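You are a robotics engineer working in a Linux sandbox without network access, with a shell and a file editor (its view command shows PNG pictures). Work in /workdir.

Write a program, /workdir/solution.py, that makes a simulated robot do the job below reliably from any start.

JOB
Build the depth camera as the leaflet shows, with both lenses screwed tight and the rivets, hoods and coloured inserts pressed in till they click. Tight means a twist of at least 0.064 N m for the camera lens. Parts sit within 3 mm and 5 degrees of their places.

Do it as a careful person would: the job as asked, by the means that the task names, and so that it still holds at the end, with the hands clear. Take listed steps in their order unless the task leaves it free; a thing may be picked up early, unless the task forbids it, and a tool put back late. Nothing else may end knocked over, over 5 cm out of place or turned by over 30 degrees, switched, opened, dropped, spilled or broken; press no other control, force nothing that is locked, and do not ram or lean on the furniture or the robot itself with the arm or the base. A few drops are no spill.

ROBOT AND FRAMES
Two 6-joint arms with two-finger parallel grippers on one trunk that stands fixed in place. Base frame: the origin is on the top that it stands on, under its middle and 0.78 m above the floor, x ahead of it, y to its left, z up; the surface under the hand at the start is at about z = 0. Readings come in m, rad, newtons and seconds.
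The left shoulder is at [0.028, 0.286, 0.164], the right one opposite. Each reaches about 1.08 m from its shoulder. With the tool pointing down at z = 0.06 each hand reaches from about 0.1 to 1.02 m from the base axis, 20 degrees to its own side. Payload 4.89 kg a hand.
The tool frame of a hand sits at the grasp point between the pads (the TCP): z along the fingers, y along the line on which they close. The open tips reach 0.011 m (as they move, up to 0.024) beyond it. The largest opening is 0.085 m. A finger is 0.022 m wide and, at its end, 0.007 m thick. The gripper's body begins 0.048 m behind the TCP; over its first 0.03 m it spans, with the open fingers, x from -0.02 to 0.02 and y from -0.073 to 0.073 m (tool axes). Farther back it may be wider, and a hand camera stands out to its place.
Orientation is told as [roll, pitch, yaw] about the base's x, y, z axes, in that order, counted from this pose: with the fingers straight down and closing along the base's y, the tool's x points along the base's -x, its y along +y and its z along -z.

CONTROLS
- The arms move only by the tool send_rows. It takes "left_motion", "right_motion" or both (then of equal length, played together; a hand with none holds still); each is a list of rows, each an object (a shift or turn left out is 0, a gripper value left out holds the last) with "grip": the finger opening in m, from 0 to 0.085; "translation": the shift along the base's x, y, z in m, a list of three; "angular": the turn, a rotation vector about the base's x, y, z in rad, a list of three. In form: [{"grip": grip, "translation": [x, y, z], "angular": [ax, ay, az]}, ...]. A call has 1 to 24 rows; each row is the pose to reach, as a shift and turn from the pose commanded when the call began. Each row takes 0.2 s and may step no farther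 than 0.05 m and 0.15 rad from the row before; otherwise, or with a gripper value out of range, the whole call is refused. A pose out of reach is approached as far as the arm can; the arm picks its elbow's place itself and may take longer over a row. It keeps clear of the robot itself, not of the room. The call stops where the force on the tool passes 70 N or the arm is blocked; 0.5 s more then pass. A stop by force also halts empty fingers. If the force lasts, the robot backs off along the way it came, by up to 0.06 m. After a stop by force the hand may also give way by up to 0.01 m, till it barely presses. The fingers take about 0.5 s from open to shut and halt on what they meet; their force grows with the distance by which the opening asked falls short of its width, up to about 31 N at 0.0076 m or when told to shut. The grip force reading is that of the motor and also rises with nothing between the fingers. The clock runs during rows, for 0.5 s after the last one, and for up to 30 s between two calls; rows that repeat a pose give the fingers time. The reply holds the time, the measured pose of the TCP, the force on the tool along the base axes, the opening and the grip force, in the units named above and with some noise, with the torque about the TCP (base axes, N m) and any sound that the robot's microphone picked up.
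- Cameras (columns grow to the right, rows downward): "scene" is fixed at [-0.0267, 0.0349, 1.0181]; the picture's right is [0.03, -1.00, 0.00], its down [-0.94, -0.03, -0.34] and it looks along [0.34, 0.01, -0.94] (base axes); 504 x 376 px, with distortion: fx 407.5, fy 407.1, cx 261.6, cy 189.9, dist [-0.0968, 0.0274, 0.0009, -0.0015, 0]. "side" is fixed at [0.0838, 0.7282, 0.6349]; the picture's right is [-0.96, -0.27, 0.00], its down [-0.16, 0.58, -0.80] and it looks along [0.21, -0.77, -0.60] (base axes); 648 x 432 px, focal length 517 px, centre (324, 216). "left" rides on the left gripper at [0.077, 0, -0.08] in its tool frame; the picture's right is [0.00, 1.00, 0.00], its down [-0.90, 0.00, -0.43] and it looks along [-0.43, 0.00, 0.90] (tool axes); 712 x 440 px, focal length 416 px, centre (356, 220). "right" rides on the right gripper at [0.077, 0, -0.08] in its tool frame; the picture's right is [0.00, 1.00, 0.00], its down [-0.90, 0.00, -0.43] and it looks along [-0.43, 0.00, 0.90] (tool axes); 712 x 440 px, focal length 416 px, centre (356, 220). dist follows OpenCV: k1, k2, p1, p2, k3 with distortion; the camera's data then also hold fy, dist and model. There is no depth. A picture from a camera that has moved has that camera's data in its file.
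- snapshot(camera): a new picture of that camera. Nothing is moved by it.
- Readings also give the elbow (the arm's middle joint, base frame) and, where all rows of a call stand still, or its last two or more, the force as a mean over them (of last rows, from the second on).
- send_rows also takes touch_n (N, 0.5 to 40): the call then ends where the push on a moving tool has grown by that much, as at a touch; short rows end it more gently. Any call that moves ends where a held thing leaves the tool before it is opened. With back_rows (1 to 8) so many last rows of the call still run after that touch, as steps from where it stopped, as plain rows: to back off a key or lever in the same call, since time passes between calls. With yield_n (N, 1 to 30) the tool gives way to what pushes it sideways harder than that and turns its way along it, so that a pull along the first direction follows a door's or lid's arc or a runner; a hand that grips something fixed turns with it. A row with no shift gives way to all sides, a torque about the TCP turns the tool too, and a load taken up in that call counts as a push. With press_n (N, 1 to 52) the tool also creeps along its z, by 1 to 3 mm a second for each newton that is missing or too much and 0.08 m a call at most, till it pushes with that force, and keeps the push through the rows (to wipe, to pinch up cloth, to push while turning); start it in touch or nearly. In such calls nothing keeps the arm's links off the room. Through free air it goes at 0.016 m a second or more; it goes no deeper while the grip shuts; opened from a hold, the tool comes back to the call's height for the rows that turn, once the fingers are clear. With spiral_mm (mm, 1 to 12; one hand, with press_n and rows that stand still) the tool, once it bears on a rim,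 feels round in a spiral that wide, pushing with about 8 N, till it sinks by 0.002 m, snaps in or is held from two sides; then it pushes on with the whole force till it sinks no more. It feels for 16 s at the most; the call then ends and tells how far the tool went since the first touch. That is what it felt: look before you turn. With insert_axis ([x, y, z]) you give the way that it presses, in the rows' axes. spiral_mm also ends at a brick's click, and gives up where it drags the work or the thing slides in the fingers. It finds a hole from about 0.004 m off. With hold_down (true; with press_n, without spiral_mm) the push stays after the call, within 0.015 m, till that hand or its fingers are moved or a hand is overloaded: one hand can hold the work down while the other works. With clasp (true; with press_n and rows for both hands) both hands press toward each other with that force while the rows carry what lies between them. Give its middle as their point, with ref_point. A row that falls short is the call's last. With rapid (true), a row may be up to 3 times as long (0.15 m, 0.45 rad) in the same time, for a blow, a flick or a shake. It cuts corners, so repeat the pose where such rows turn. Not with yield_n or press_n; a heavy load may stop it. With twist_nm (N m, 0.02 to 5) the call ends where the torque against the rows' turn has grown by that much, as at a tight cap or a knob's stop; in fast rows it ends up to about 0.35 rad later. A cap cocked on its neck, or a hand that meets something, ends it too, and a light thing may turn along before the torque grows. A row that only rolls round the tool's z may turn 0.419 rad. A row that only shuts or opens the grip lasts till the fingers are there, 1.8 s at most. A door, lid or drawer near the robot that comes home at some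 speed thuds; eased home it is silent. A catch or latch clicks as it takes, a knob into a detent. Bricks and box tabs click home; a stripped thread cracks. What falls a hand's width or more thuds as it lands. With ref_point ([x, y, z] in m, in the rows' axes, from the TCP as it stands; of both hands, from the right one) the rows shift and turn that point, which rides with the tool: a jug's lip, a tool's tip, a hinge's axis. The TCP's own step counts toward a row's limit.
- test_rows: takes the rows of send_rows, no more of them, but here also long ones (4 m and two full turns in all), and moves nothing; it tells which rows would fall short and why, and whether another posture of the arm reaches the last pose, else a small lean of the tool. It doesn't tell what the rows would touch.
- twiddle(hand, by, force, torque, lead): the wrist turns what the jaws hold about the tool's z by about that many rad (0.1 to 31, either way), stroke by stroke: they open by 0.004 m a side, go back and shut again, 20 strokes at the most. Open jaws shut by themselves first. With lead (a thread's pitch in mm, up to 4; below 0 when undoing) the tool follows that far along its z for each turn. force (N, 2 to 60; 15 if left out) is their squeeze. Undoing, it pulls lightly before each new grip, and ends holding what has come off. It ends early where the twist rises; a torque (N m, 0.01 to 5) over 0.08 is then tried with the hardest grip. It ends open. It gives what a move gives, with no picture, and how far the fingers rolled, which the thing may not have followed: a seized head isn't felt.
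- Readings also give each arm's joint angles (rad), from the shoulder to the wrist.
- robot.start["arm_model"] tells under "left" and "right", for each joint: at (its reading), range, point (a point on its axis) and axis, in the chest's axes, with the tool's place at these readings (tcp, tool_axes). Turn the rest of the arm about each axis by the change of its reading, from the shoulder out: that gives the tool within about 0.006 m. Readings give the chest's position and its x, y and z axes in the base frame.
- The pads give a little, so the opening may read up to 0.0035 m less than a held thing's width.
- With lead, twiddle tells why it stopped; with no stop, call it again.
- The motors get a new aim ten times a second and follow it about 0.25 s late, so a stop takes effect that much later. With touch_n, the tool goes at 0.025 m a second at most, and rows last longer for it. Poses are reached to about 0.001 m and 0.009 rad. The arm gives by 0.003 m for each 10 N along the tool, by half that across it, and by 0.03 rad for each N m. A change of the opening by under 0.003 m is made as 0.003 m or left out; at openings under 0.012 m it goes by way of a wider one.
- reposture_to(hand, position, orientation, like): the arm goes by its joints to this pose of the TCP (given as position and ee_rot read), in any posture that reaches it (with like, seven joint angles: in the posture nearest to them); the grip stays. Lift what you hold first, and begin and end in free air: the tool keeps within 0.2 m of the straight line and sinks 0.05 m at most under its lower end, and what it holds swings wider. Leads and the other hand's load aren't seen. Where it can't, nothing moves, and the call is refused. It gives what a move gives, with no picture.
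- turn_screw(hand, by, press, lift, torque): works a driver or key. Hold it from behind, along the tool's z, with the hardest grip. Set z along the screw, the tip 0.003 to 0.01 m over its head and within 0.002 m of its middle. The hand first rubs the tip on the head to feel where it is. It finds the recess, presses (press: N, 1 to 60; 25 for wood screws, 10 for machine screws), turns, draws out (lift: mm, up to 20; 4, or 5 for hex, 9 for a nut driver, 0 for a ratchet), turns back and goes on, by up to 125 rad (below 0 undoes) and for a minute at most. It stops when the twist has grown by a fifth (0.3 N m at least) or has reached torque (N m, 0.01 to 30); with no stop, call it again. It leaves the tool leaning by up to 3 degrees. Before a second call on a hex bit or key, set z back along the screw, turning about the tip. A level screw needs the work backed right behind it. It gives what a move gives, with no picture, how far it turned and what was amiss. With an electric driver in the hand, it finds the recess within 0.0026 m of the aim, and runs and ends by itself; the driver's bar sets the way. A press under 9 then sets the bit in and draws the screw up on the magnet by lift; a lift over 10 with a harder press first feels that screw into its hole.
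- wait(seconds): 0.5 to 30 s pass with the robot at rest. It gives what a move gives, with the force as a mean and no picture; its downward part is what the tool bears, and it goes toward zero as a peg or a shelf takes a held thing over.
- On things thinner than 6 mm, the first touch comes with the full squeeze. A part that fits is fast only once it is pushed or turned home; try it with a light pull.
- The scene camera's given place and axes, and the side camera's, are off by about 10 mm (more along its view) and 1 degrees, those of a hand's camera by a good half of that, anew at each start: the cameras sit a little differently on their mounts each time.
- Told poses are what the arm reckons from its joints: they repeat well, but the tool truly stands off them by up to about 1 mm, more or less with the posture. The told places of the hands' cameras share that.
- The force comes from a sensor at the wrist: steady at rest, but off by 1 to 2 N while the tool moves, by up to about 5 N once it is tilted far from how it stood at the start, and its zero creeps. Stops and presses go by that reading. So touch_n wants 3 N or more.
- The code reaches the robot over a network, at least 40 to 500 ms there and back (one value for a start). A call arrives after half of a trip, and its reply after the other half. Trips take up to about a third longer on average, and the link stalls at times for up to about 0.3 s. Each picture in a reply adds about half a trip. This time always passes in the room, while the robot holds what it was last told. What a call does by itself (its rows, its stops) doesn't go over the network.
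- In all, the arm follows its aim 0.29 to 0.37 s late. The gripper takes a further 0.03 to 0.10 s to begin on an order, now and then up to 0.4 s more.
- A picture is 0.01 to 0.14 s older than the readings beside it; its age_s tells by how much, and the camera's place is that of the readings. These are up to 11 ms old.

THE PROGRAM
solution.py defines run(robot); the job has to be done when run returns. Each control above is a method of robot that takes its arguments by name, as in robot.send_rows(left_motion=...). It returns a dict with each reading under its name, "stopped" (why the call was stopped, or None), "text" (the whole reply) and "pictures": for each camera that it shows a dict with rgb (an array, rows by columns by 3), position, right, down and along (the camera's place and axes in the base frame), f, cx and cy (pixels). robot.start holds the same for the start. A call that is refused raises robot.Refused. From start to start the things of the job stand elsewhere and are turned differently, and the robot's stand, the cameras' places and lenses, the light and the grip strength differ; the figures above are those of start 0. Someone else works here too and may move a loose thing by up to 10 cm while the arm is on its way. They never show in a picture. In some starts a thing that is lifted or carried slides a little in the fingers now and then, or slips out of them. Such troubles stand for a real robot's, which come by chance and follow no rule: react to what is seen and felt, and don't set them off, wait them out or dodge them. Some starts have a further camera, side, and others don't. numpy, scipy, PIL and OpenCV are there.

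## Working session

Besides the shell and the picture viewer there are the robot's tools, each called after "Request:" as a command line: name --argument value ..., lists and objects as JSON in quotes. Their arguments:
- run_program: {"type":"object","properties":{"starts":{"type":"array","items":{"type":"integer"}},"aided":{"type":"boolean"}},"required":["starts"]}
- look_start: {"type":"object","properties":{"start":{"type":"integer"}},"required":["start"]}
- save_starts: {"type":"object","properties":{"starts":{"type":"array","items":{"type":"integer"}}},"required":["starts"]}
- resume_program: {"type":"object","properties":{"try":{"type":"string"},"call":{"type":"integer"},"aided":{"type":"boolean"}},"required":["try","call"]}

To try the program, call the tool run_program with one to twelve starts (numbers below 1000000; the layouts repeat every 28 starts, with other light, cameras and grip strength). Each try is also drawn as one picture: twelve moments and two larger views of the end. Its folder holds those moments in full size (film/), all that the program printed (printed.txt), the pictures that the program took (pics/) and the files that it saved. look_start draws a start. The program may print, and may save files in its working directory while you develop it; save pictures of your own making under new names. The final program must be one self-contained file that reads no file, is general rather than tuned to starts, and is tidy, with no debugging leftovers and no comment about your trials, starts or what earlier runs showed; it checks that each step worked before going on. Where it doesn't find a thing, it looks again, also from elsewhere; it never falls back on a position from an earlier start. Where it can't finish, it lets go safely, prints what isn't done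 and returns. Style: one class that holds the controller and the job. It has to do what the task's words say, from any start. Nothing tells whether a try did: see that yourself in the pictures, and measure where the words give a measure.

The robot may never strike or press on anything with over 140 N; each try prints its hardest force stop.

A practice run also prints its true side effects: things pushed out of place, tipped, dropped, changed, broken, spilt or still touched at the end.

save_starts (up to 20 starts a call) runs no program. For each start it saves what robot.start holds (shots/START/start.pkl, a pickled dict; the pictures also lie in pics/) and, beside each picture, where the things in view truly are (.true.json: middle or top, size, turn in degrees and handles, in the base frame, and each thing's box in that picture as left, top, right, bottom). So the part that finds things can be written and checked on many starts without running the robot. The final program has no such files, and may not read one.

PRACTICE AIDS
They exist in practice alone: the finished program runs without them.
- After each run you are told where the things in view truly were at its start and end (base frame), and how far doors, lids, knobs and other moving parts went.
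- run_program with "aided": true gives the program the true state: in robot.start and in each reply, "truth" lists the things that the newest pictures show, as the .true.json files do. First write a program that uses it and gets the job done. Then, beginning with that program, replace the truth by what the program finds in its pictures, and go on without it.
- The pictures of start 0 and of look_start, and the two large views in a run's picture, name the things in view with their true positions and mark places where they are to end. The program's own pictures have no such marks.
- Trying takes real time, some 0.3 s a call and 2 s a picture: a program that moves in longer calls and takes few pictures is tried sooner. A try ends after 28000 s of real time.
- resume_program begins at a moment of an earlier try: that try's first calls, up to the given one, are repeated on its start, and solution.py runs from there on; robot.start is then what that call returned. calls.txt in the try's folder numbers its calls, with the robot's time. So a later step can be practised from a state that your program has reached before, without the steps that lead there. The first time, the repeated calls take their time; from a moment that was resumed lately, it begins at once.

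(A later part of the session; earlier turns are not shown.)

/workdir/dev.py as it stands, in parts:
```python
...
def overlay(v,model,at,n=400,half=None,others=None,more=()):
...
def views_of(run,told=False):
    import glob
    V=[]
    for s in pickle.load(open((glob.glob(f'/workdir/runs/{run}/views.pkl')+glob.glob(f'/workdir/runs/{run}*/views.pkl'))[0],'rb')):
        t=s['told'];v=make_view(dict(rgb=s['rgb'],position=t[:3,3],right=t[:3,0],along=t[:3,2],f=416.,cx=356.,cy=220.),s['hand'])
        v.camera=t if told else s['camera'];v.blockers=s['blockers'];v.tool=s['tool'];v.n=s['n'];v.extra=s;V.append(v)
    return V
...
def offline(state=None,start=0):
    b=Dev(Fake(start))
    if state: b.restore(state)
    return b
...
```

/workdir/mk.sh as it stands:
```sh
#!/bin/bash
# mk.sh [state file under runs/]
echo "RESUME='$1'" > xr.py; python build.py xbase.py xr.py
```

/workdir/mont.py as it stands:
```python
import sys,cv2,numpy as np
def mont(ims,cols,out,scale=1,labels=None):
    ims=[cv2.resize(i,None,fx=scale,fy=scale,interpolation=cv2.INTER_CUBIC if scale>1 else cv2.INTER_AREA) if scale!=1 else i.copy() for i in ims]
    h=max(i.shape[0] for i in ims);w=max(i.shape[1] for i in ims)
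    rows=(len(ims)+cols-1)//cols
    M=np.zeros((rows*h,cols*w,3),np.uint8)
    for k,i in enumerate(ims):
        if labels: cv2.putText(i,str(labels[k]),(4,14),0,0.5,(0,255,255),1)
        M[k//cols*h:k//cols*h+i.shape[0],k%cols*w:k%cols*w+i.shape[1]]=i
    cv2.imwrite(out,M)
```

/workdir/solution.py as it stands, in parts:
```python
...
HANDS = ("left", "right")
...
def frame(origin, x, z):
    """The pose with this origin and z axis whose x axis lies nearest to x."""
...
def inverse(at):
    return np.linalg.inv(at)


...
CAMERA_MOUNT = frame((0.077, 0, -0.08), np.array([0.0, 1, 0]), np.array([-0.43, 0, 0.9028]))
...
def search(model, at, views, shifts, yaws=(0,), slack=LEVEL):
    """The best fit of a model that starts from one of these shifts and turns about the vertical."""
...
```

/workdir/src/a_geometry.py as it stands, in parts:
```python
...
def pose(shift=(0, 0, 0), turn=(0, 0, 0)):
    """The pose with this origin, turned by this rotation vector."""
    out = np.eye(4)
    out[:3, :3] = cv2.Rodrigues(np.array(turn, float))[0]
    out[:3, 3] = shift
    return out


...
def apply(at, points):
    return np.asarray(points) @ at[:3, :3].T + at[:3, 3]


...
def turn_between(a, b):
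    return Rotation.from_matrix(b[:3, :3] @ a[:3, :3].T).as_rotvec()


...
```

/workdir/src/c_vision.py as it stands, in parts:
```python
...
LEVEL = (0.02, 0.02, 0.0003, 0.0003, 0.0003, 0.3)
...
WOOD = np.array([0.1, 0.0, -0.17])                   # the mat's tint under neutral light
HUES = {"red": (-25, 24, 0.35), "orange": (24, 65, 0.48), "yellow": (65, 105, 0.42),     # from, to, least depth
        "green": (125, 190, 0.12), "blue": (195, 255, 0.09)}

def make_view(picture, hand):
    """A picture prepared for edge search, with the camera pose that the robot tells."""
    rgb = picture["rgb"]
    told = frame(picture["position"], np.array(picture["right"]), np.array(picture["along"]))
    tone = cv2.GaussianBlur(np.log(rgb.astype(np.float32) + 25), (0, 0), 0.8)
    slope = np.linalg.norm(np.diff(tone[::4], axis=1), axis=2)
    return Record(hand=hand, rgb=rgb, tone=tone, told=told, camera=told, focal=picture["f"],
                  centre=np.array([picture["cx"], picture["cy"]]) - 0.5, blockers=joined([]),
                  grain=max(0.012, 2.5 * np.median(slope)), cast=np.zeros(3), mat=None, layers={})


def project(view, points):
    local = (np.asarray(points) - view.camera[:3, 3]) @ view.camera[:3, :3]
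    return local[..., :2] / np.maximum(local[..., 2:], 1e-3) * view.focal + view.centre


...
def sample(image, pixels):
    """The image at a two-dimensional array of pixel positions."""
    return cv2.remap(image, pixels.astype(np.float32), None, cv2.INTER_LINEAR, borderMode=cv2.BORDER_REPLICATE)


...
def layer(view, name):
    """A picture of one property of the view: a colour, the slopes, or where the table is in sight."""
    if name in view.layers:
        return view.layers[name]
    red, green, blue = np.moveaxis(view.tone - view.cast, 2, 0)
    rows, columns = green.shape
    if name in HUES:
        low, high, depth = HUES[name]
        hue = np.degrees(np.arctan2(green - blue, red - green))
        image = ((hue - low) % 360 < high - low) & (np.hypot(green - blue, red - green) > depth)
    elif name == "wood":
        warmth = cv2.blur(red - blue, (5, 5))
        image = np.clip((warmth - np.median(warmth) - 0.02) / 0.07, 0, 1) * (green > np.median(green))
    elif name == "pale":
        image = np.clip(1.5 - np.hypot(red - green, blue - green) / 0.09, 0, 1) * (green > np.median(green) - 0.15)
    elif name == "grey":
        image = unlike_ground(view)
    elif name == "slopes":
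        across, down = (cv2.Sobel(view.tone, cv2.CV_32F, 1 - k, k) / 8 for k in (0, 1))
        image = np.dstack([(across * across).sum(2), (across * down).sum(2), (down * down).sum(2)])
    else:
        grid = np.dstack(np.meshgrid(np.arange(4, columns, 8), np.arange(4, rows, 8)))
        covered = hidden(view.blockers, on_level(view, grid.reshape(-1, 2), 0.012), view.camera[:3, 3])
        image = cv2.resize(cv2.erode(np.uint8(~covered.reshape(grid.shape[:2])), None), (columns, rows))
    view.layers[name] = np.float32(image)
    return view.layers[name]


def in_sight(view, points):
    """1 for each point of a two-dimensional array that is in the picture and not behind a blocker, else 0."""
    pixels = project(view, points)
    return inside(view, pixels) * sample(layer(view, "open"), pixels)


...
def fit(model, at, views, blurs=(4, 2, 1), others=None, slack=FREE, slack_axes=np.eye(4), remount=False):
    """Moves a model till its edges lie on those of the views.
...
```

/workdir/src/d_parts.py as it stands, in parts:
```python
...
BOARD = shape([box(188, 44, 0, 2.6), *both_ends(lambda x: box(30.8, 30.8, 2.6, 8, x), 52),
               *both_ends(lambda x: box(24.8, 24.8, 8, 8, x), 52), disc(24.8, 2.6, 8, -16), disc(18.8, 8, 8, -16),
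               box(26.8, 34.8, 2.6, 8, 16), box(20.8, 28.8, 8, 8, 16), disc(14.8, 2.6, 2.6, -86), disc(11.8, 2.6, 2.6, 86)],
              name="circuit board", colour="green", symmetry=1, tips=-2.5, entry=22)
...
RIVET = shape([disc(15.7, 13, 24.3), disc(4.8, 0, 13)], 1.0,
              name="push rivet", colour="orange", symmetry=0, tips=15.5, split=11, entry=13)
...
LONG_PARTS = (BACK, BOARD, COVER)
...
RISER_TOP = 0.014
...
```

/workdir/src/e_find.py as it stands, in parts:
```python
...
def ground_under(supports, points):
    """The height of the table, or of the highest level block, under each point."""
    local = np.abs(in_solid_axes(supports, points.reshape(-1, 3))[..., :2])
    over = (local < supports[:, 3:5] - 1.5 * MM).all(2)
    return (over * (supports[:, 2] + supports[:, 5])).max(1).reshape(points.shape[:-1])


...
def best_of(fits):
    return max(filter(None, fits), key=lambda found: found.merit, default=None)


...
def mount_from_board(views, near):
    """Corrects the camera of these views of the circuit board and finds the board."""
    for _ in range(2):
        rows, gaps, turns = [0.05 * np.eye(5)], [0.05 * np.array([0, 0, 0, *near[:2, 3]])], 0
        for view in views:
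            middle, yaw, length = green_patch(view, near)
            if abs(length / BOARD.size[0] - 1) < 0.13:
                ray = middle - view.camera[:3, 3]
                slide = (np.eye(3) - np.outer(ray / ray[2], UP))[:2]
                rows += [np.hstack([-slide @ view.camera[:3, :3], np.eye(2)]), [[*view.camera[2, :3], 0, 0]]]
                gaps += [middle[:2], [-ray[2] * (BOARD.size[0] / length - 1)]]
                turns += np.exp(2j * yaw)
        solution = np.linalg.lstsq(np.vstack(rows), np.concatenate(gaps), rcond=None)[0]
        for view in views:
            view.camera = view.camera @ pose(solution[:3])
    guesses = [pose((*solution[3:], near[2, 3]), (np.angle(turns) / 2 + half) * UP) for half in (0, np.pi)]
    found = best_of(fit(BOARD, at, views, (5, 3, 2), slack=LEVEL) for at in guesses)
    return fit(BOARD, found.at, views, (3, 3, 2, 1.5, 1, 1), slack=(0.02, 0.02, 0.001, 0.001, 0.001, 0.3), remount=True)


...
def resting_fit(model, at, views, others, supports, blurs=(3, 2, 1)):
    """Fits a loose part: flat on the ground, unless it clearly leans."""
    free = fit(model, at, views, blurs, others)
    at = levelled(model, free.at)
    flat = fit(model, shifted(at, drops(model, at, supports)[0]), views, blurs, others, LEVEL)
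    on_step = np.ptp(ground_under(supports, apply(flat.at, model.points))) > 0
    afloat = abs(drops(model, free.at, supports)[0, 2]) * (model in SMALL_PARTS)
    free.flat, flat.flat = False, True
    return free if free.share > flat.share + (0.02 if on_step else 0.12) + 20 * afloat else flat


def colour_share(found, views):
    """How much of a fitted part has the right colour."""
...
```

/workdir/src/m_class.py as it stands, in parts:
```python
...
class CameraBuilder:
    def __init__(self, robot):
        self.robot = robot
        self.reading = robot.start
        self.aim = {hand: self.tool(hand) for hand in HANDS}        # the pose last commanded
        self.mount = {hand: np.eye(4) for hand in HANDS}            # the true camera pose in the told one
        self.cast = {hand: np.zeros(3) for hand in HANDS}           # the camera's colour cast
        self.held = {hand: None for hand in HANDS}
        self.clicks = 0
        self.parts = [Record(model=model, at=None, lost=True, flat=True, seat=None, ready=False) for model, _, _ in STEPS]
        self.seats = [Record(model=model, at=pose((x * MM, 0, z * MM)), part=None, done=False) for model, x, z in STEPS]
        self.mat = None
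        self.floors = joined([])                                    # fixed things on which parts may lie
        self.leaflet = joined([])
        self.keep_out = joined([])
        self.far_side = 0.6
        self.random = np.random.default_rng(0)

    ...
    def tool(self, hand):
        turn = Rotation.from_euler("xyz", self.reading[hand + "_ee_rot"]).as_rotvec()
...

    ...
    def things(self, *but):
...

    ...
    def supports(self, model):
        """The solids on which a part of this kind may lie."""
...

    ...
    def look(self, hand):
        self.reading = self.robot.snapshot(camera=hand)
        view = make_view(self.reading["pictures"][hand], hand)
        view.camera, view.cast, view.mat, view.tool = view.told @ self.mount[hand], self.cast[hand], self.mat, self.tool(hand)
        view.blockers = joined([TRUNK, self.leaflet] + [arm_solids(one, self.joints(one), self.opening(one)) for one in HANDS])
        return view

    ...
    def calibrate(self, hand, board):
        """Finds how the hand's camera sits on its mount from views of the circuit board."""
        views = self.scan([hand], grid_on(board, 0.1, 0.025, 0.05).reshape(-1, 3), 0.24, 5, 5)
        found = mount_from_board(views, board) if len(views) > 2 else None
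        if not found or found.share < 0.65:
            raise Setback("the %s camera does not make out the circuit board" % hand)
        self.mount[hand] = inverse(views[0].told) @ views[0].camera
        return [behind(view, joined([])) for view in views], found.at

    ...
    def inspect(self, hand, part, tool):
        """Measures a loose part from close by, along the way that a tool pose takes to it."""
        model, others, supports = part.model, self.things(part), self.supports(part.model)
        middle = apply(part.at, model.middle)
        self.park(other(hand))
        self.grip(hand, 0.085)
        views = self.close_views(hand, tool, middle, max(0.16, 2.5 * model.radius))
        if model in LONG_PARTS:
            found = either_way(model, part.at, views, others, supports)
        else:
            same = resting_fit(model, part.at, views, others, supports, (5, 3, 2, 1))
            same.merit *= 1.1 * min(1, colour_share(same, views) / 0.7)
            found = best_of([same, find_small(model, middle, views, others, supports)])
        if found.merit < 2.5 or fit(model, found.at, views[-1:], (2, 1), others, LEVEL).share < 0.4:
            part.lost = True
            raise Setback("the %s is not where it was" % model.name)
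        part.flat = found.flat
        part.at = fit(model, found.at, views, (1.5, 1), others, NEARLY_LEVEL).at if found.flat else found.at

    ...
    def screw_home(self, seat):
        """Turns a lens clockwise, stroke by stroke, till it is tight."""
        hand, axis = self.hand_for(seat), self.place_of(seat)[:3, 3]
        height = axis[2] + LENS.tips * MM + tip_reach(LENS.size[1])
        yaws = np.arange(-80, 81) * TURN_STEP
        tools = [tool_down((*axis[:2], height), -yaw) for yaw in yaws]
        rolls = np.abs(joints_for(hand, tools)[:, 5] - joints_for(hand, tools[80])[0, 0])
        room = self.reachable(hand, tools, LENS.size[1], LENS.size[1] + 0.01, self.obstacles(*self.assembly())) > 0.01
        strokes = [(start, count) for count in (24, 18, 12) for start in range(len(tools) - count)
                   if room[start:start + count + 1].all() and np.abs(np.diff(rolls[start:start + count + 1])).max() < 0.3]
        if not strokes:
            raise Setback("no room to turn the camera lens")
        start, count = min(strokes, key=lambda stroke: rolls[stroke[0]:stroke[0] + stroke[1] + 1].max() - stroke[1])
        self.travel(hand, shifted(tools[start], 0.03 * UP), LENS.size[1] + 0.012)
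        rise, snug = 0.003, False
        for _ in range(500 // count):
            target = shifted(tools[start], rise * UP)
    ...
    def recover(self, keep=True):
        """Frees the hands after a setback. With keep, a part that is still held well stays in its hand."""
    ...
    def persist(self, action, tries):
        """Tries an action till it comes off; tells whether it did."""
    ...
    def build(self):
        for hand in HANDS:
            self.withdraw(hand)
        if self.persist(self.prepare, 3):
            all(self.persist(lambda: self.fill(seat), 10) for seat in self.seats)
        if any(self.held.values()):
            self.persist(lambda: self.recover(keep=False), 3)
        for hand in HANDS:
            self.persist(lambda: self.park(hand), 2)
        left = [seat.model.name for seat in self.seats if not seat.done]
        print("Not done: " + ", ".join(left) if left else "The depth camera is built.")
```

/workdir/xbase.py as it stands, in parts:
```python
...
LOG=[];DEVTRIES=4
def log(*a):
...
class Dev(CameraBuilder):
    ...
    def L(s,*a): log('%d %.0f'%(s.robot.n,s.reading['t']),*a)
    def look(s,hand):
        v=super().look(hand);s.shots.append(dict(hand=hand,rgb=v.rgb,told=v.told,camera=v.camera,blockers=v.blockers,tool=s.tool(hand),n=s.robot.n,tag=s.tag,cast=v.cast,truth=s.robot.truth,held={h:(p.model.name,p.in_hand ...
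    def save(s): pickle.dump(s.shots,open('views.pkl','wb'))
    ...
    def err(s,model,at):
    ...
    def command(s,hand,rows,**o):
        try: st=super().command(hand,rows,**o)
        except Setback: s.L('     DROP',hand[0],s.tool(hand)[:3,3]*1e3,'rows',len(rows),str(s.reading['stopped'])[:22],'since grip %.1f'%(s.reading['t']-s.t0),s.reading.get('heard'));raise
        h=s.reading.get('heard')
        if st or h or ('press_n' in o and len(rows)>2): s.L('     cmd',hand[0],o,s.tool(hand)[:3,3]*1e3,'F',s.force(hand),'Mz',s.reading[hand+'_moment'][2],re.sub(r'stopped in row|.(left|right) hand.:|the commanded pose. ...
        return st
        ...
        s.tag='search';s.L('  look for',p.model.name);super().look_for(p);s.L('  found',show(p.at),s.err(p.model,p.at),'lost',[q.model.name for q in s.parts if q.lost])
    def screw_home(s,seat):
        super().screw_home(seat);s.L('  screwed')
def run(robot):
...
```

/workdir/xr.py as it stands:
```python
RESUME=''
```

```bash
cd /workdir && grep -n "told" src/*.py xbase.py dev.py det.py | cut -c1-170; python - <<'E'
def edit(f,*pairs):
    s=open(f).read()
    for a,b in pairs:
        assert s.count(a)==1,(f,s.count(a),a)
        s=s.replace(a,b)
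    open(f,'w').write(s)
edit('src/m_class.py',
('''        self.reading = self.robot.snapshot(camera=hand)
        view = make_view(self.reading["pictures"][hand], hand)
        view.camera, view.cast, view.mat, view.tool = view.told @ self.mount[hand], self.cast[hand], self.mat, self.tool(hand)
''','''        view = make_view(self.robot.snapshot(camera=hand)["pictures"][hand], hand, self.tool(hand), self.mount[hand])
        view.cast, view.mat = self.cast[hand], self.mat
'''),
("self.mount = {hand: np.eye(4) for hand in HANDS}            # the true camera pose in the told one","self.mount = {hand: CAMERA_MOUNT for hand in HANDS}         # the camera's pose in the tool's axes"),
("inverse(views[0].told) @ views[0].camera","inverse(views[0].tool) @ views[0].camera"))
edit('src/c_vision.py',
('''def make_view(picture, hand):
    """A picture prepared for edge search, with the camera pose that the robot tells."""
    rgb = picture["rgb"]
    told = frame(picture["position"], np.array(picture["right"]), np.array(picture["along"]))
''','''def make_view(picture, hand, tool, mount):
    """A hand camera's picture, prepared for edge search."""
    rgb = picture["rgb"]
'''),("told=told, camera=told,","tool=tool, camera=tool @ mount,"))
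edit('xbase.py',("told=v.told,",""))
edit('dev.py',("t=s['told'];v=make_view(dict(rgb=s['rgb'],position=t[:3,3],right=t[:3,0],along=t[:3,2],f=416.,cx=356.,cy=220.),s['hand'])","t=s['tool']@CAMERA_MOUNT;v=make_view(dict(rgb=s['rgb'],f=416.,cx=356.,cy=220.),s['hand'],s['tool'],CAMERA_MOUNT)"))
open('ed.py','w').write('''def edit(f,*pairs):
    s=open(f).read()
    for p in pairs:
        if len(p)==3:
            i=s.index(p[0]);j=s.index(p[1],i);s=s[:i]+p[2]+s[j:];continue
        a,b=p
        assert s.count(a)==1,(f,s.count(a),a)
        s=s.replace(a,b)
    open(f,'w').write(s)
''')
E
./mk.sh; cat > names.py <<'E'
import ast,builtins,symtable,sys
src=open('solution.py').read();top=symtable.symtable(src,'s','exec');G={s.get_name() for s in top.get_symbols() if s.is_assigned() or s.is_imported() or s.is_namespace()}|set(dir(builtins))
def walk(t):
    for s in t.get_symbols():
        if s.is_global() and s.is_referenced() and s.get_name() not in G: print('undefined',s.get_name(),t.get_name())
    for c in t.get_children(): walk(c)
walk(top)
import re
for n in sorted(G-set(dir(builtins)))+re.findall(r'    def (\w+)',src):
    if len(re.findall(r'\b'+n+r'\b',src))<2 and not n.startswith('__'): print('unused',n)
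M=set(re.findall(r'    def (\w+)',src))|set(re.findall(r'self\.(\w+)(?:, self\.\w+)* =',src))|set(re.findall(r', self\.(\w+) =',src))
print('attrs?',set(re.findall(r'self\.(\w+)',src))-M)
E
python names.py
```

```text
src/c_vision.py:17:    told = frame(picture["position"], np.array(picture["right"]), np.array(picture["along"]))
src/c_vision.py:20:    return Record(hand=hand, rgb=rgb, tone=tone, told=told, camera=told, focal=picture["f"],
src/m_class.py:18:        self.mount = {hand: np.eye(4) for hand in HANDS}            # the true camera pose in the told one
src/m_class.py:253:        view.camera, view.cast, view.mat, view.tool = view.told @ self.mount[hand], self.cast[hand], self.mat, self.tool(hand)
src/m_class.py:351:        self.mount[hand] = inverse(views[0].told) @ views[0].camera
xbase.py:29:        v=super().look(hand);s.shots.append(dict(hand=hand,rgb=v.rgb,told=v.told,camera=v.camera,blockers=v.blockers,tool=s.tool(hand),n=s.robot.n,tag=s.tag,c
dev.py:9:        v.camera=v.told@pose(x[3:],x[:3]);v.tag=s['tag'];v.read=s['read'];v.truth=s['truth'];V.append(v)
dev.py:43:def views_of(run,told=False):
dev.py:47:        t=s['told'];v=make_view(dict(rgb=s['rgb'],position=t[:3,3],right=t[:3,0],along=t[:3,2],f=416.,cx=356.,cy=220.),s['hand'])
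dev.py:48:        v.camera=t if told else s['camera'];v.blockers=s['blockers'];v.tool=s['tool'];v.n=s['n'];v.extra=s;V.append(v)
det.py:5:    s=int(r.split('start')[1]);T=things(s);V=views_of(r,told=True);t0=time.time()
det.py:19:        f=mount_from_board(C,near);mount=inverse(C[0].told)@C[0].camera
det.py:21:            if v.hand==h: v.camera=v.told@mount;v.layers={}
det.py:32:    V=views_of(r,told=True);P=pickle.load(open('view/prep_%s.pkl'%r,'rb'))
1904 lines
unused persistent_id
unused persistent_load
attrs? set()
```

Request:
run_program --starts '[1,3]' --aided true

```text
start 1: the program ran to its end; ended at 1160 s after 638 calls; force stops 0; side effects: camera lens is still touched; picture: runs/030_start1/film.png
truly, at the start (base frame, m): camera back middle [0.154, 0.029, 0.026], turned -112.0 degrees; circuit board middle [0.382, 0.002, 0.018], turned -90.0 degrees; image sensor middle [0.392, 0.129, 0.015], turned 160.0 degrees; image sensor middle [0.297, 0.008, 0.015], turned -114.0 degrees; dot projector middle [0.163, -0.1, 0.015], turned 82.0 degrees; heat sink middle [0.3, -0.085, 0.015], turned 61.0 degrees; camera cover middle [0.384, -0.21, 0.023], turned 91.0 degrees; push rivet middle [0.187, -0.259, 0.019], turned -17.0 degrees; camera lens middle [0.171, -0.323, 0.021], turned -63.0 degrees; lens hood middle [0.291, 0.194, 0.023], turned 88.0 degrees; push rivet middle [0.121, -0.173, 0.008], turned 31.0 degrees; camera lens middle [0.398, -0.353, 0.021], turned 75.0 degrees; lens hood middle [0.423, -0.449, 0.02], turned -96.0 degrees; projector window middle [0.179, 0.207, 0.014], turned 142.0 degrees; camera leaflet middle [0.525, 0.075, 0.133], turned -90.0 degrees; letter r middle [0.591, -0.404, 0.072], turned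 -101.0 degrees
truly, at the end (base frame, m): camera back middle [0.228, 0.053, 0.027], turned -99.0 degrees; circuit board middle [0.229, 0.052, 0.031], turned -99.0 degrees; image sensor middle [0.221, 0.001, 0.039], turned -99.0 degrees; image sensor middle [0.237, 0.103, 0.039], turned -9.0 degrees; dot projector middle [0.231, 0.068, 0.039], turned 163.0 degrees; heat sink middle [0.227, 0.036, 0.039], turned 81.0 degrees; camera cover middle [0.229, 0.052, 0.041], turned -99.0 degrees; push rivet middle [0.215, -0.032, 0.053], turned -177.0 degrees; camera lens middle [0.171, -0.323, 0.021], turned -63.0 degrees; lens hood middle [0.291, 0.194, 0.023], turned 88.0 degrees; push rivet middle [0.242, 0.137, 0.053], turned -121.0 degrees; camera lens middle [0.182, -0.273, 0.602], turned 97.0 degrees; lens hood middle [0.423, -0.45, 0.02], turned -97.0 degrees; projector window middle [0.231, 0.068, 0.057], turned -128.0 degrees; status lens middle [0.226, 0.036, 0.057], turned -16.0 degrees
Setback: the projector window is not in the fingers
Setback: a move was refused: the rows must be a list of 1 to 24 entries
Setback: a move was refused: the rows must be a list of 1 to 24 entries
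Setback: a move was refused: the rows must be a list of 1 to 24 entries
Setback: a move was refused: the rows must be a list of 1 to 24 entries
Not done: camera lens, camera lens, lens hood, lens hood
calls 634 t 1159.6 cpu 147

start 3: the program ran to its end; ended at 977 s after 435 calls; force stops 0; side effects: none; picture: runs/030_start3/film.png
truly, at the start (base frame, m): camera back middle [0.282, -0.118, 0.027], turned -90.0 degrees; circuit board middle [0.432, 0.002, 0.018], turned -90.0 degrees; image sensor middle [0.335, -0.009, 0.015], turned 93.0 degrees; image sensor middle [0.236, 0.046, 0.015], turned 63.0 degrees; dot projector middle [0.338, -0.236, 0.015], turned -166.0 degrees; heat sink middle [0.225, 0.172, 0.015], turned 164.0 degrees; camera cover middle [0.432, -0.243, 0.023], turned -90.0 degrees; push rivet middle [0.221, -0.058, 0.019], turned 72.0 degrees; camera lens middle [0.277, -0.255, 0.021], turned 153.0 degrees; lens hood middle [0.332, 0.104, 0.023], turned -99.0 degrees; push rivet middle [0.348, -0.307, 0.019], turned 180.0 degrees; camera lens middle [0.287, -0.445, 0.021], turned -81.0 degrees; lens hood middle [0.344, -0.411, 0.023], turned -26.0 degrees; projector window middle [0.446, 0.226, 0.009], turned 10.0 degrees; status lens middle [0.365, -0.363, 0.012], turned 22.0 degrees; camera leaflet middle [0.575, 0.075, 0.133], turned -90.0 degrees
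truly, at the end (base frame, m): camera back middle [0.263, -0.099, 0.027], turned 89.0 degrees; circuit board middle [0.264, -0.098, 0.031], turned 89.0 degrees; image sensor middle [0.263, -0.15, 0.039], turned 179.0 degrees; image sensor middle [0.265, -0.047, 0.039], turned 179.0 degrees; dot projector middle [0.264, -0.114, 0.039], turned -76.0 degrees; heat sink middle [0.264, -0.083, 0.039], turned -91.0 degrees; camera cover middle [0.263, -0.099, 0.041], turned 89.0 degrees; push rivet middle [0.252, 0.055, 0.019], turned 71.0 degrees; camera lens middle [0.277, -0.255, 0.021], turned 153.0 degrees; lens hood middle [0.332, 0.104, 0.023], turned -99.0 degrees; push rivet middle [0.261, -0.185, 0.053], turned 18.0 degrees; camera lens middle [0.287, -0.445, 0.021], turned -81.0 degrees; lens hood middle [0.344, -0.411, 0.023], turned -26.0 degrees; projector window middle [0.446, 0.226, 0.009], turned 10.0 degrees; status lens middle [0.365, -0.363, 0.012], turned 22.0 degrees
Setback: the camera cover does not go in
Setback: the push rivet is not where it was
Setback: the push rivet is not where it was
Setback: the push rivet is not where it was
Setback: the push rivet is not where it was
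Not done: push rivet, projector window, status lens, camera lens, camera lens, lens hood, lens hood
calls 435 t 976.6 cpu 133
```

```bash
cd /workdir; cat > lg.sh <<'E'
#!/bin/bash
# lg.sh run [from step] [to step]
sed -n "/checkpoint ${2:-0}\$/,/checkpoint ${3:-99}\$/p" runs/$1/log.txt | sed -e "s/{'touch_n': \([0-9]*\)}/t\1/; s/'insert_axis': \[0, 0, -1\]//; s/ tilt 0\/0//; s/  */ /g; s/'//g" | cut -c1-150
E
chmod +x lg.sh; ./lg.sh 030_start1 | grep -v -E "inspect.*flat|host" 
```

```text
48 98 == checkpoint 0
54 141 inspect l camera back TILTED share 0.69 moved [ 0. 0.7 -2.1] err[-1.1 0.9 -0.8] tilt 4/3
54 141 take seat l cost 1.3 lean 0.07 open 55/69
61 159 cmd l t4 [202. 58.4 30.6] F [-0.2 -0.7 -4.9] Mz 0.01 16 ; 
63 162 set down camera back [201.4 46.7 6. ] z[-0.0, -0.0, 1.0] yaw-90.0
70 170 confirm share 0.68/0.65 [202. 46.5 6.8] z[-0.002, 0.003, 1.0] yaw-90.6 err[-0. 0.6 1. ]
70 170 == checkpoint 1
77 180 take seat l cost 0.5 lean 0.00 open 44/58
86 196 hold [ 0.2 -0.1 0.3] dip -0.4 after err[ 0.1 -0.1 0.3] tilt 1/0
95 212 cmd l t4 [201.9 45.3 66.3] F [-0.2 -0.1 0.8] Mz -0.01 8 ; 
96 213 cmd l t8 [202.1 45.1 66. ] F [-0.1 0. 2. ] Mz -0.01 4 ; 
97 216 cmd l t11 [202.2 45.6 57. ] F [ 0.6 -0.8 1.6] Mz 0.03 11 ; 
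98 223 cmd l {press_n: 9, spiral_mm: 4, } [200.9 42.5 48.9] F [ 0.6 -0.8 1. ] Mz 0.0 3 it sank and bears again, or is held from two sides; 
98 223 release at [ 0.8 -1.6 1. ] F [ 0.6 -0.8 1. ]
107 234 confirm share 0.74/0.55 [201. 44.7 27.1] z[-0.001, -0.002, 1.0] yaw-91.0 err[0. 0.7 0.1]
107 234 == checkpoint 2
114 245 take seat l cost 0.1 lean 0.00 open 24/38
125 265 hold [0. 0. 0.] dip 0.0 after err[-0.3 0.3 0.2]
132 277 cmd l t4 [202. 97. 62.4] F [-0.1 -1. 0.4] Mz 0.02 8 ; 
132 277 release at [-0.3 0.3 0.3] F [-0.1 -1. 0.4]
141 288 confirm share 0.74 [0.3 0.4 0.5] err[-1.1 -0.3 0.4]
141 288 == checkpoint 3
148 299 take seat l cost -0.5 lean 0.00 open 24/38
159 319 hold [0. 0. 0.7] dip 0.0 after err[0.1 0. 0.7]
165 330 cmd l t4 [200.8 -7.7 63.6] F [-0.2 -0.5 0.8] Mz 0.02 9 ; 
165 330 release at [0.4 0.3 0.3] F [-0.2 -0.5 0.8]
174 340 confirm share 0.73 [0.3 0.2 0.7] err[-0.5 0.5 0.1]
174 340 == checkpoint 4
182 358 take seat r cost -0.5 lean 0.00 open 18/32
193 378 hold [0. 0. 0.2] dip 0.0 after err[ 0.1 -0.9 -0.7]
202 394 cmd r t4 [202. 60.2 61.1] F [0. 0. 0.8] Mz 0.0 9 ; 
202 394 release at [ 0. 0.5 -0.1] F [0. 0. 0.8]
211 404 confirm share 0.85 [-0.1 -0. 0.4] err[-0.5 -1. -0.9]
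211 404 == checkpoint 5
218 413 take seat r cost -0.1 lean 0.00 open 28/42
229 432 hold [0. 0. 0.2] dip 0.0 after err[ 0.5 0. -1.8]
233 440 cmd r t4 [201.2 28.4 60.3] F [-0.1 1.1 1. ] Mz 0.01 9 ; 
233 440 release at [ 0.2 0.1 -0.2] F [-0.1 1.1 1. ]
242 450 confirm share 0.77 [ 0.2 -0.2 -0. ] err[ 0. -0.1 -1.6]
242 450 == checkpoint 6
250 465 take seat r cost -0.6 lean 0.00 open 56/70
260 489 hold [0.4 0.2 6.5] dip -0.3 after err[ 0.2 -0.7 -2. ]
270 510 cmd r t4 [201.7 43.9 60.7] F [-0.2 0. -0.6] Mz 0.05 23 ; 
270 510 release at [-0.3 0.1 -0.3] F [-0.2 0. -0.6]
279 521 confirm share 0.75/0.72 [201.4 44.1 21.9] z[0.009, -0.001, 1.0] yaw-90.8 err[-0.4 0.1 -2.1] tilt 1/0
279 521 == checkpoint 7
287 534 take hand over r cost 5.6 lean 0.26 open 5/11
292 546 hand over
318 591 hold [-0. 0. 0.2] dip 0.0 after err[-0.3 0. -1. ] tilt 0/1
329 610 cmd l t4 [202.5 130.1 81.5] F [-0.6 -1.1 1.3] Mz 0.02 14 ; 
329 610 release at [ 0.2 -0.3 0.8] F [-0.6 -1.1 1.3]
338 621 confirm share 0.73 [-0.1 -0. 0.9] err[-0.5 0.5 -1.7]
343 630 cmd l t3 [202.1 130.9 90.3] F [-0.1 -0.6 0.7] Mz 0.01 5 ; 
344 632 cmd l {press_n: 18} [202. 130.5 88.6] F [-3.7 3.1 17.9] Mz 0.02 snap
345 634 == checkpoint 8
353 649 take hand over r cost -0.2 lean 0.55 open 5/19
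358 661 hand over
384 714 hold [-0. 0. 0.5] dip 0.0 after err[ 0. 0.1 -0. ] tilt 0/2
387 721 cmd l t4 [200.2 -41.6 82.1] F [-0.1 -0.7 1.1] Mz 0.02 14 ; 
387 721 release at [ 0.3 -0.5 1. ] F [-0.1 -0.7 1.1]
396 732 confirm share 0.75 [ 0.2 -0.1 0.6] err[-0.4 0.5 -1.5]
400 739 cmd l t3 [201.2 -41.8 90.2] F [ 0.4 -0.9 0.5] Mz 0.01 6 ; 
401 742 cmd l {press_n: 18} [201.1 -42.1 88.4] F [-2.6 3.4 16.3] Mz 0.02 snap
402 744 == checkpoint 9
409 754 inspect l projector window TILTED share 0.86 moved [ 0.2 -0.6 -0.2] err[-0.1 -0.2 -1.4] tilt 4/0
409 754 take move l cost 0.7 lean 0.24 open 18/32
416 774 cmd l t4 [293.7 117.7 39.8] F [ 0.5 -0.4 0.6] Mz 0.02 16 ; 
418 777 set down projector window [291.4 117.7 6. ] z[-0.0, -0.0, 1.0] yaw-0.0
425 785 take seat l cost -0.6 lean 0.00 open 18/32
431 799 DROP l [261.1 68.5 110.6] rows 15 stopped in row 11 (lef since grip 4.8 None
431 799 !! SETBACK 9 the projector window is not in the fingers
433 803 look for projector window
444 827 found [403.9 -18.1 21. ] z[0.0, 0.0, -1.0] yaw-0.0 err[-0.1 -1.1 -0.7] tilt 180/180 lost []
451 842 take hand over r cost 1.0 lean 0.55 open 18/32
456 854 hand over
480 899 hold [ 0. 0. -0.2] dip 0.0 after err[-0.2 0.4 -0.4] tilt 0/1
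484 907 cmd l t4 [202.1 60.1 84. ] F [ 0.5 -0.9 1.2] Mz 0.01 8 ; 
484 907 release at [0.2 0.3 0.2] F [ 0.5 -0.9 1.2]
493 918 confirm share 0.79 [0.1 0.3 0.3] err[-0.1 0.4 -1. ]
497 925 cmd l t3 [202.2 59.9 90.2] F [ 0.4 -0.4 0.5] Mz 0.01 7 ; 
498 928 cmd l {press_n: 18} [202.2 59.5 89.7] F [ 0. 2.6 16.7] Mz 0.03 
499 930 cmd l {press_n: 34} [202.3 59.5 88.4] F [-2.9 5.8 33.2] Mz 0.02 snap
500 932 == checkpoint 10
508 948 take hand over r cost 0.0 lean 0.04 open 13/27
513 959 hand over
534 1000 hold [-0. 0. 0.2] dip 0.0 after err[-0.4 -0.7 0.1] tilt 0/1
539 1009 cmd l t4 [201.5 28.1 85.6] F [ 0.8 -0.4 1.2] Mz 0.01 8 ; 
539 1009 release at [0.3 0.1 1.5] F [ 0.8 -0.4 1.2]
548 1020 confirm share 0.72 [-0.2 0.2 0.5] err[-0.6 0.3 -0.7]
554 1030 cmd l t3 [202. 28.2 90. ] F [ 0.1 -0.4 0.6] Mz 0.0 7 ; 
555 1033 cmd l {press_n: 18} [202.2 27.7 88.6] F [-2.1 3.1 17.2] Mz -0.01 snap
556 1035 == checkpoint 11
564 1050 take seat r cost -1.8 lean 0.00 open 28/42
575 1071 hold [0. 0. 0.5] dip 0.0 after err[-0.1 -0.4 -2. ]
578 1077 cmd r t4 [202.4 94.9 94.8] F [-0.2 -0.1 -1.4] Mz 0.03 8 ; 
578 1077 release at [ 0.1 -0.1 3.5] F [-0.2 -0.1 -1.4]
587 1088 confirm share 0.63 [0.3 0.2 3.7] err[ 0.2 -0.7 -5.3]
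592 1097 DROP r [202. 95.6 93.5] rows 25 None since grip 36.6 None
592 1097 !! SETBACK 11 a move was refused: the rows must be a list of 1 to 24 entries
601 1108 confirm share 0.63 [0.2 0.2 4. ] err[-0. -0.3 -5.6]
604 1114 DROP r [201.9 95.9 93.3] rows 25 None since grip 53.0 None
604 1114 !! SETBACK 11 a move was refused: the rows must be a list of 1 to 24 entries
613 1124 confirm share 0.66 [0.1 0.1 3.5] err[-0.2 -0.7 -5.3]
617 1132 DROP r [201.7 95.5 92.9] rows 25 None since grip 71.2 None
617 1132 !! SETBACK 11 a move was refused: the rows must be a list of 1 to 24 entries
626 1143 confirm share 0.65 [0.1 0.1 3.6] err[-0.3 -0.4 -5.5]
633 1154 DROP r [201.6 96.1 93.3] rows 25 None since grip 93.7 None
633 1154 !! SETBACK 11 a move was refused: the rows must be a list of 1 to 24 entries
```

```bash
cd /workdir && ./lg.sh 030_start3 2 6| grep -E "cmd|hold|rele"; ./lg.sh 030_start3 6
```

```text
126 307 hold [ 0. 0. -0.2] dip 0.0 after err[1.2 0. 3.4]
130 315 cmd r t4 [ 273.2 -144.3 68. ] F [-0.4 -0.7 0.3] Mz 0.01 6 ; 
131 317 cmd r t8 [ 272.9 -144.3 64.5] F [-0.4 -0.6 1.5] Mz 0.02 6 ; 
131 317 release at [ 0.1 -0.3 0.4] F [-0.4 -0.6 1.5]
159 370 hold [0. 0. 0.] dip 0.0 after err[-0.2 -1. 0.6]
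163 379 cmd l t4 [272.4 -41.8 61.9] F [ 0.2 -0.3 1.2] Mz 0.03 9 ; 
163 379 release at [-0.4 -0. 0.3] F [ 0.2 -0.3 1.2]
191 430 hold [0. 0. 0.] dip 0.0 after err[0.7 1. 2.8]
196 441 cmd r t4 [ 273.1 -108. 65.4] F [ 0.1 -0.8 0.7] Mz 0.03 9 ; 
196 441 release at [ 0.4 0.1 -0.1] F [ 0.1 -0.8 0.7]
224 495 hold [ 0. 0. -0.2] dip 0.0 after err[-0.4 -0.6 0.2] tilt 0/1
229 506 cmd l t4 [273. -77.6 62.2] F [0.1 0.6 0.9] Mz 0.02 9 ; 
229 506 release at [-0.3 -0.6 0. ] F [0.1 0.6 0.9]
238 518 == checkpoint 6
246 536 inspect r camera cover flat share 0.84 moved [ 0.4 -0.4 0.7] err[ 1.2 -0.1 2.3]
246 536 take seat r cost -0.7 lean 0.00 open 56/70
256 561 host back 2 shares [0.67, 0.7, 0.69] moved [0.5 0.6 2.1] err[0.6 0.2 2.6]
256 561 hold [-0.6 -0.3 0.4] dip 0.2 after err[0.3 0.5 2.4]
262 576 cmd r t4 [272.9 -93.1 64.7] F [ 0.4 -0.5 0.5] Mz -0.03 19 ; 
263 577 cmd r t8 [272.8 -93. 64.6] F [-0.5 -1.2 1.5] Mz 0.04 4 ; 
264 579 cmd r t11 [272.8 -93.3 64.5] F [-0.9 -0.6 2.5] Mz 0.0 5 ; 
265 594 cmd r {press_n: 9, spiral_mm: 4, } [264.7 -98.8 62.7] F [ 4.8 -6.4 9. ] Mz 0.03 
267 598 !! SETBACK 6 the camera cover does not go in
271 604 host back 2 shares [0.63, 0.79, 0.64] moved [-8.7 -5.6 0.2] err[0.9 0.6 2.8]
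271 604 hold [-0.1 -0. 4.7] dip 0.1 after err[1.3 0.9 2.6]
275 616 cmd r t4 [263.9 -99.4 62.7] F [-1.4 -0.8 3.8] Mz -0.07 23 ; 
276 617 release at [-0.2 -0.1 0.6] F [-0.3 -1.1 -0.3]
285 630 confirm share 0.80/0.77 [263.3 -98.6 26.2] z[0.005, -0.002, 1.0] yaw88.8 err[0.4 0.4 2.2]
285 630 == checkpoint 7
292 643 inspect r push rivet flat share 0.77 moved [ 1.9 -0.6 0.6] err[ 1.9 -0.4 2.2] tilt 180/180
292 643 take hand over r cost -0.4 lean 0.55 open 5/19
297 655 hand over
321 708 host cover 3 shares [0.74, 0.7] moved [-0.6 -0.4 -2.1] err[-0.2 -0. 0.1]
321 708 hold [-0. 0. 2.2] dip 0.0 after err[-0.4 -0.1 -0.9] tilt 0/4
327 720 cmd l t4 [ 260.6 -185.3 88.7] F [0.8 0.2 2.3] Mz 0.02 10 ; 
328 722 cmd l t8 [ 260.5 -185.3 88.4] F [0.6 0.2 1.6] Mz 0.03 5 ; 
330 726 release at [-0.2 0. -0.1] F [0. 0.5 4.2]
339 738 host cover 3 shares [0.75, 0.86] moved [ 0.1 -0.3 -0.1] err[-0.1 -0.3 0. ]
339 738 confirm share 0.71 [ 0.3 -0. 0.5] err[ 0.1 -0.3 -1. ]
343 747 cmd l t3 [ 261.2 -185.5 90.4] F [0.3 0.4 1.8] Mz 0.01 8 ; 
344 750 cmd l {press_n: 18} [ 261.3 -185.6 88.9] F [-1.8 4.5 17.1] Mz 0.03 snap
345 752 == checkpoint 8
353 772 inspect r push rivet flat share 0.75 moved [ 0.3 -1.7 1.3] err[1.1 0.1 3. ] tilt 180/180
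353 772 take move r cost 1.1 lean 0.00 open 16/30
360 792 cmd r t4 [245.9 55.3 38. ] F [ 0.4 -1.1 2. ] Mz 0.02 14 ; 
362 796 set down push rivet [252.2 55.2 30.3] z[-0.0, -0.0, -1.0] yaw-0.3
370 815 inspect l push rivet flat share 0.80 moved [0. 0. 0.] err[ 0.2 0.2 -0.8] tilt 180/180
370 815 !! SETBACK 8 the push rivet is not where it was
372 820 look for push rivet
383 843 found [252.3 54.6 32.1] z[0.0, -0.0, -1.0] yaw-0.0 err[ 0.3 -0.4 0.9] tilt 180/180 lost []
391 864 inspect l push rivet flat share 0.79 moved [0. 0. 0.] err[ 0.3 -0.4 0.9] tilt 180/180
391 864 !! SETBACK 8 the push rivet is not where it was
393 870 look for push rivet
404 894 found [252.6 55.5 32.6] z[0.0, -0.0, -1.0] yaw-0.0 err[0.6 0.5 1.5] tilt 180/180 lost []
412 916 inspect l push rivet flat share 0.82 moved [0. 0. 0.] err[0.6 0.5 1.5] tilt 180/180
412 916 !! SETBACK 8 the push rivet is not where it was
414 922 look for push rivet
426 948 found [252.4 55. 32.1] z[-0.0, -0.0, -1.0] yaw-0.0 err[0.4 0. 1. ] tilt 180/180 lost []
434 969 inspect l push rivet flat share 0.82 moved [0. 0. 0.] err[0.4 0. 1. ] tilt 180/180
434 969 !! SETBACK 8 the push rivet is not where it was
```

```bash
cd /workdir && cat > t1.py <<'E'
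exec(open('dev.py').read())
V=views_of('030_start3');b=offline('030_start3/state_8.pkl',3)
for v in V: v.cast=v.extra['cast'];v.mat=b.mat
W=[v for v in V if 362<v.n<=370];print([(v.n,v.hand,v.cast) for v in W])
at=pose((0.2522,0.0552,0.0303),(np.pi,0,0))
f=resting_fit(RIVET,at,W,b.things(*b.parts[7:9]),b.supports(RIVET),(5,3,2,1));print(f.share,f.merit,colour_share(f,W))
ims=[overlay(v,RIVET,f.at,350,60) for v in W]
for v in W:
    P=project(v,apply(f.at,[[0,0,0.014],[0.006,0,0.013],[0,0.006,0.013],[-0.006,0,0.013],[0,-0.006,0.013]]))
    t=sample(v.tone,P[None])[0]-v.cast;print(np.degrees(np.arctan2(t[:,1]-t[:,2],t[:,0]-t[:,1])),np.hypot(t[:,1]-t[:,2],t[:,0]-t[:,1]))
mont(ims,3,'view/a.png')
E
python t1.py
```

```text
[(366, 'left', array([-0.01,  0.  , -0.02])), (368, 'left', array([-0.01,  0.  , -0.02])), (370, 'left', array([-0.01,  0.  , -0.02]))]
0.8019050712621894 8.12753655689418 0.12679033
[55.82 33.72 31.68 31.28 36.87] [1.35 0.4  0.3  0.31 0.54]
[58.41 28.88 29.78 25.17 24.38] [1.33 0.43 0.44 0.36 0.34]
[45.27 26.84 25.58 25.61 25.25] [0.65 0.3  0.24 0.23 0.24]
```

View /workdir/view/a.png

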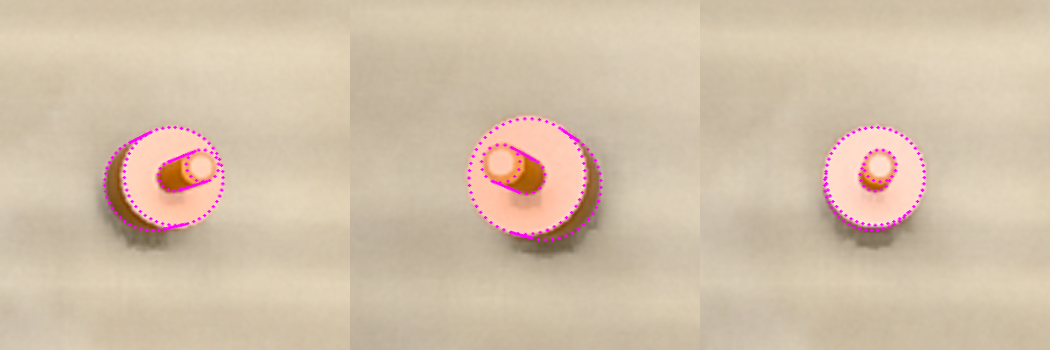

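```bash
cd /workdir && cat > t1.py <<'E'
exec(open('dev.py').read())
import matplotlib
E
python t1.py 2>&1 | tail -1; cat > t1.py <<'E'
exec(open('dev.py').read())
C={'push rivet':(0,128,255),'projector window':(0,0,255),'dot projector':(0,220,220),'status lens':(0,200,0)}
im=np.full((700,1100,3),255,np.uint8);rng=np.random.default_rng(0)
def px(t): return (int(500+500*(t[0]-t[1])),int(600-400*(t[1]-t[2])))
pts=[]
for r in ['028_start1','028_start2','028_start3','028_start4','030_start1','030_start3']:
    for v in views_of(r)[2::2]:
        cast=v.extra['cast']
        g=np.c_[rng.uniform(0.22,0.36,60),rng.uniform(-0.3,0.15,60),np.full(60,0.006)]
        T=v.extra['truth']
        if T: g=g[np.min([np.linalg.norm(g[:,:2]-t['centre'][:2],axis=1)-(0.09 if t['name'] in('camera back','circuit board','camera cover') else 0) for t in T],0)>0.04]
        if len(g):
            ok=in_sight(v,g[None])[0]>0.9
            for t in (sample(v.tone,project(v,g)[None])[0]-cast)[ok]: cv2.circle(im,px(t),1,(120,120,120),-1)
        for t in T:
            if t['name'] in C and t['centre'][2]<0.025:
                g=np.array(t['centre'])+rng.normal(0,0.002,(8,3))-[0,0,0.002*(t['name']=='push rivet')];ok=in_sight(v,g[None])[0]>0.9
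                pts+=[(px(u),C[t['name']]) for u in (sample(v.tone,project(v,g)[None])[0]-cast)[ok]]
for p,c in pts: cv2.circle(im,p,1,c,-1)
for n,(lo,hi,d) in HUES.items():
    a=np.radians(np.linspace(lo,hi,20));P=[(2*np.cos(a[0]),2*np.sin(a[0]))]+list(zip(d*np.cos(a),d*np.sin(a)))+[(2*np.cos(a[-1]),2*np.sin(a[-1]))]
    cv2.polylines(im,[np.array([px((x,0,-y)) for x,y in P])],False,(0,0,0))
cv2.circle(im,px((0,0,0)),4,(255,0,0),-1);cv2.imwrite('view/a.png',im)
E
python t1.py
```

```text
ModuleNotFoundError: No module named 'matplotlib'
```

View /workdir/view/a.png

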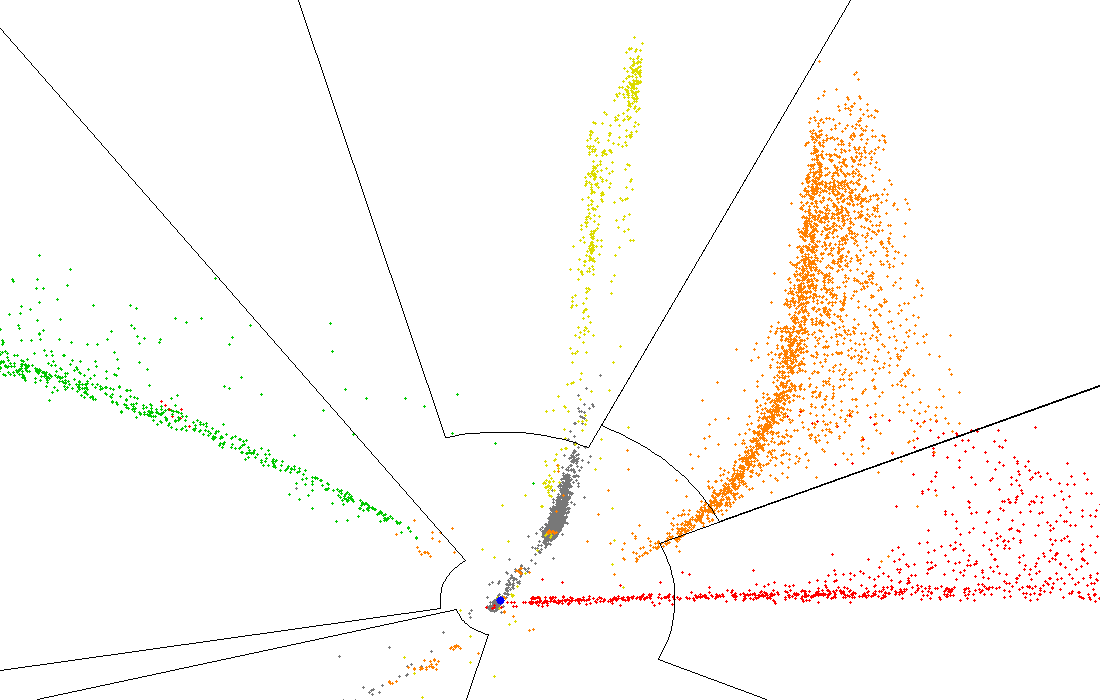

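```bash
cd /workdir && python - <<'E'
from ed import edit
edit('src/c_vision.py',
('"red": (-25, 24, 0.35), "orange": (24, 65, 0.48),','"red": (-25, 18, 0.18), "orange": (18, 61, 0.26),'),
('''        image = ((hue - low) % 360 < high - low) & (np.hypot(green - blue, red - green) > depth)
''','''        image = ((hue - low) % 360 < high - low) & (np.hypot(green - blue, red - green) > depth)
        image &= np.hypot(green - blue + WOOD[2], red - green - WOOD[0]) > 0.15
'''))
edit('src/e_find.py',
("slack=(0.02, 0.02, 0.001, 0.001, 0.001, 0.3), remount=True)","slack=(0.02, 0.02, 1e-5, 0.001, 0.001, 0.3), remount=True)"),
("guesses = [pose((*solution[3:], near[2, 3]),","guesses = [pose((*solution[3:], RISER_TOP),"),
('''    found = best_of(fit(BOARD, at, views, (5, 3, 2), slack=LEVEL) for at in guesses)
''','''    found = best_of(fit(BOARD, at, views, (5, 3, 2), slack=LEVEL) for at in guesses)
    found.at[2, 3] = RISER_TOP
'''),
("    on_step = np.ptp(ground_under(supports, apply(flat.at, model.points))) > 0\n","    on_step = np.ptp(ground_under(supports, apply(flat.at, model.points))) > 0\n    on_step &= model in LONG_PARTS or np.linalg.norm(turn_between(at, free.at)) > 0.09\n"))
edit('src/m_class.py',
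("for count in (24, 18, 12)","for count in (23, 18, 12)"),
("same.merit *= 1.1 * min(1, colour_share(same, views) / 0.7)","same.merit *= 1.1 * np.clip(colour_share(same, views) / 0.7, 0.5, 1)"),
('''        if any(self.held.values()):
            self.persist(lambda: self.recover(keep=False), 3)
''','''        if not all(seat.done for seat in self.seats):
            self.persist(lambda: self.recover(keep=False), 3)
'''))
edit('xbase.py',("except Setback: s.L('     DROP'","except Setback as e: s.L('     DROP' if 'fingers' in str(e) else e"),
("    def screw_home(s,seat):\n","    def calibrate(s,hand,board):\n        r=super().calibrate(hand,board);m=inverse(CAMERA_MOUNT)@s.mount[hand];s.L('  mount',hand[0],m[:3,3]*1e3,turn_between(pose(),m)*57.3,'share %.2f'%LOG[-1].share,s.err(BOARD,r[1]));return r\n    def screw_home(s,seat):\n"))
E
./mk.sh; python names.py
```

```text
1909 lines
unused persistent_id
unused persistent_load
attrs? set()
```

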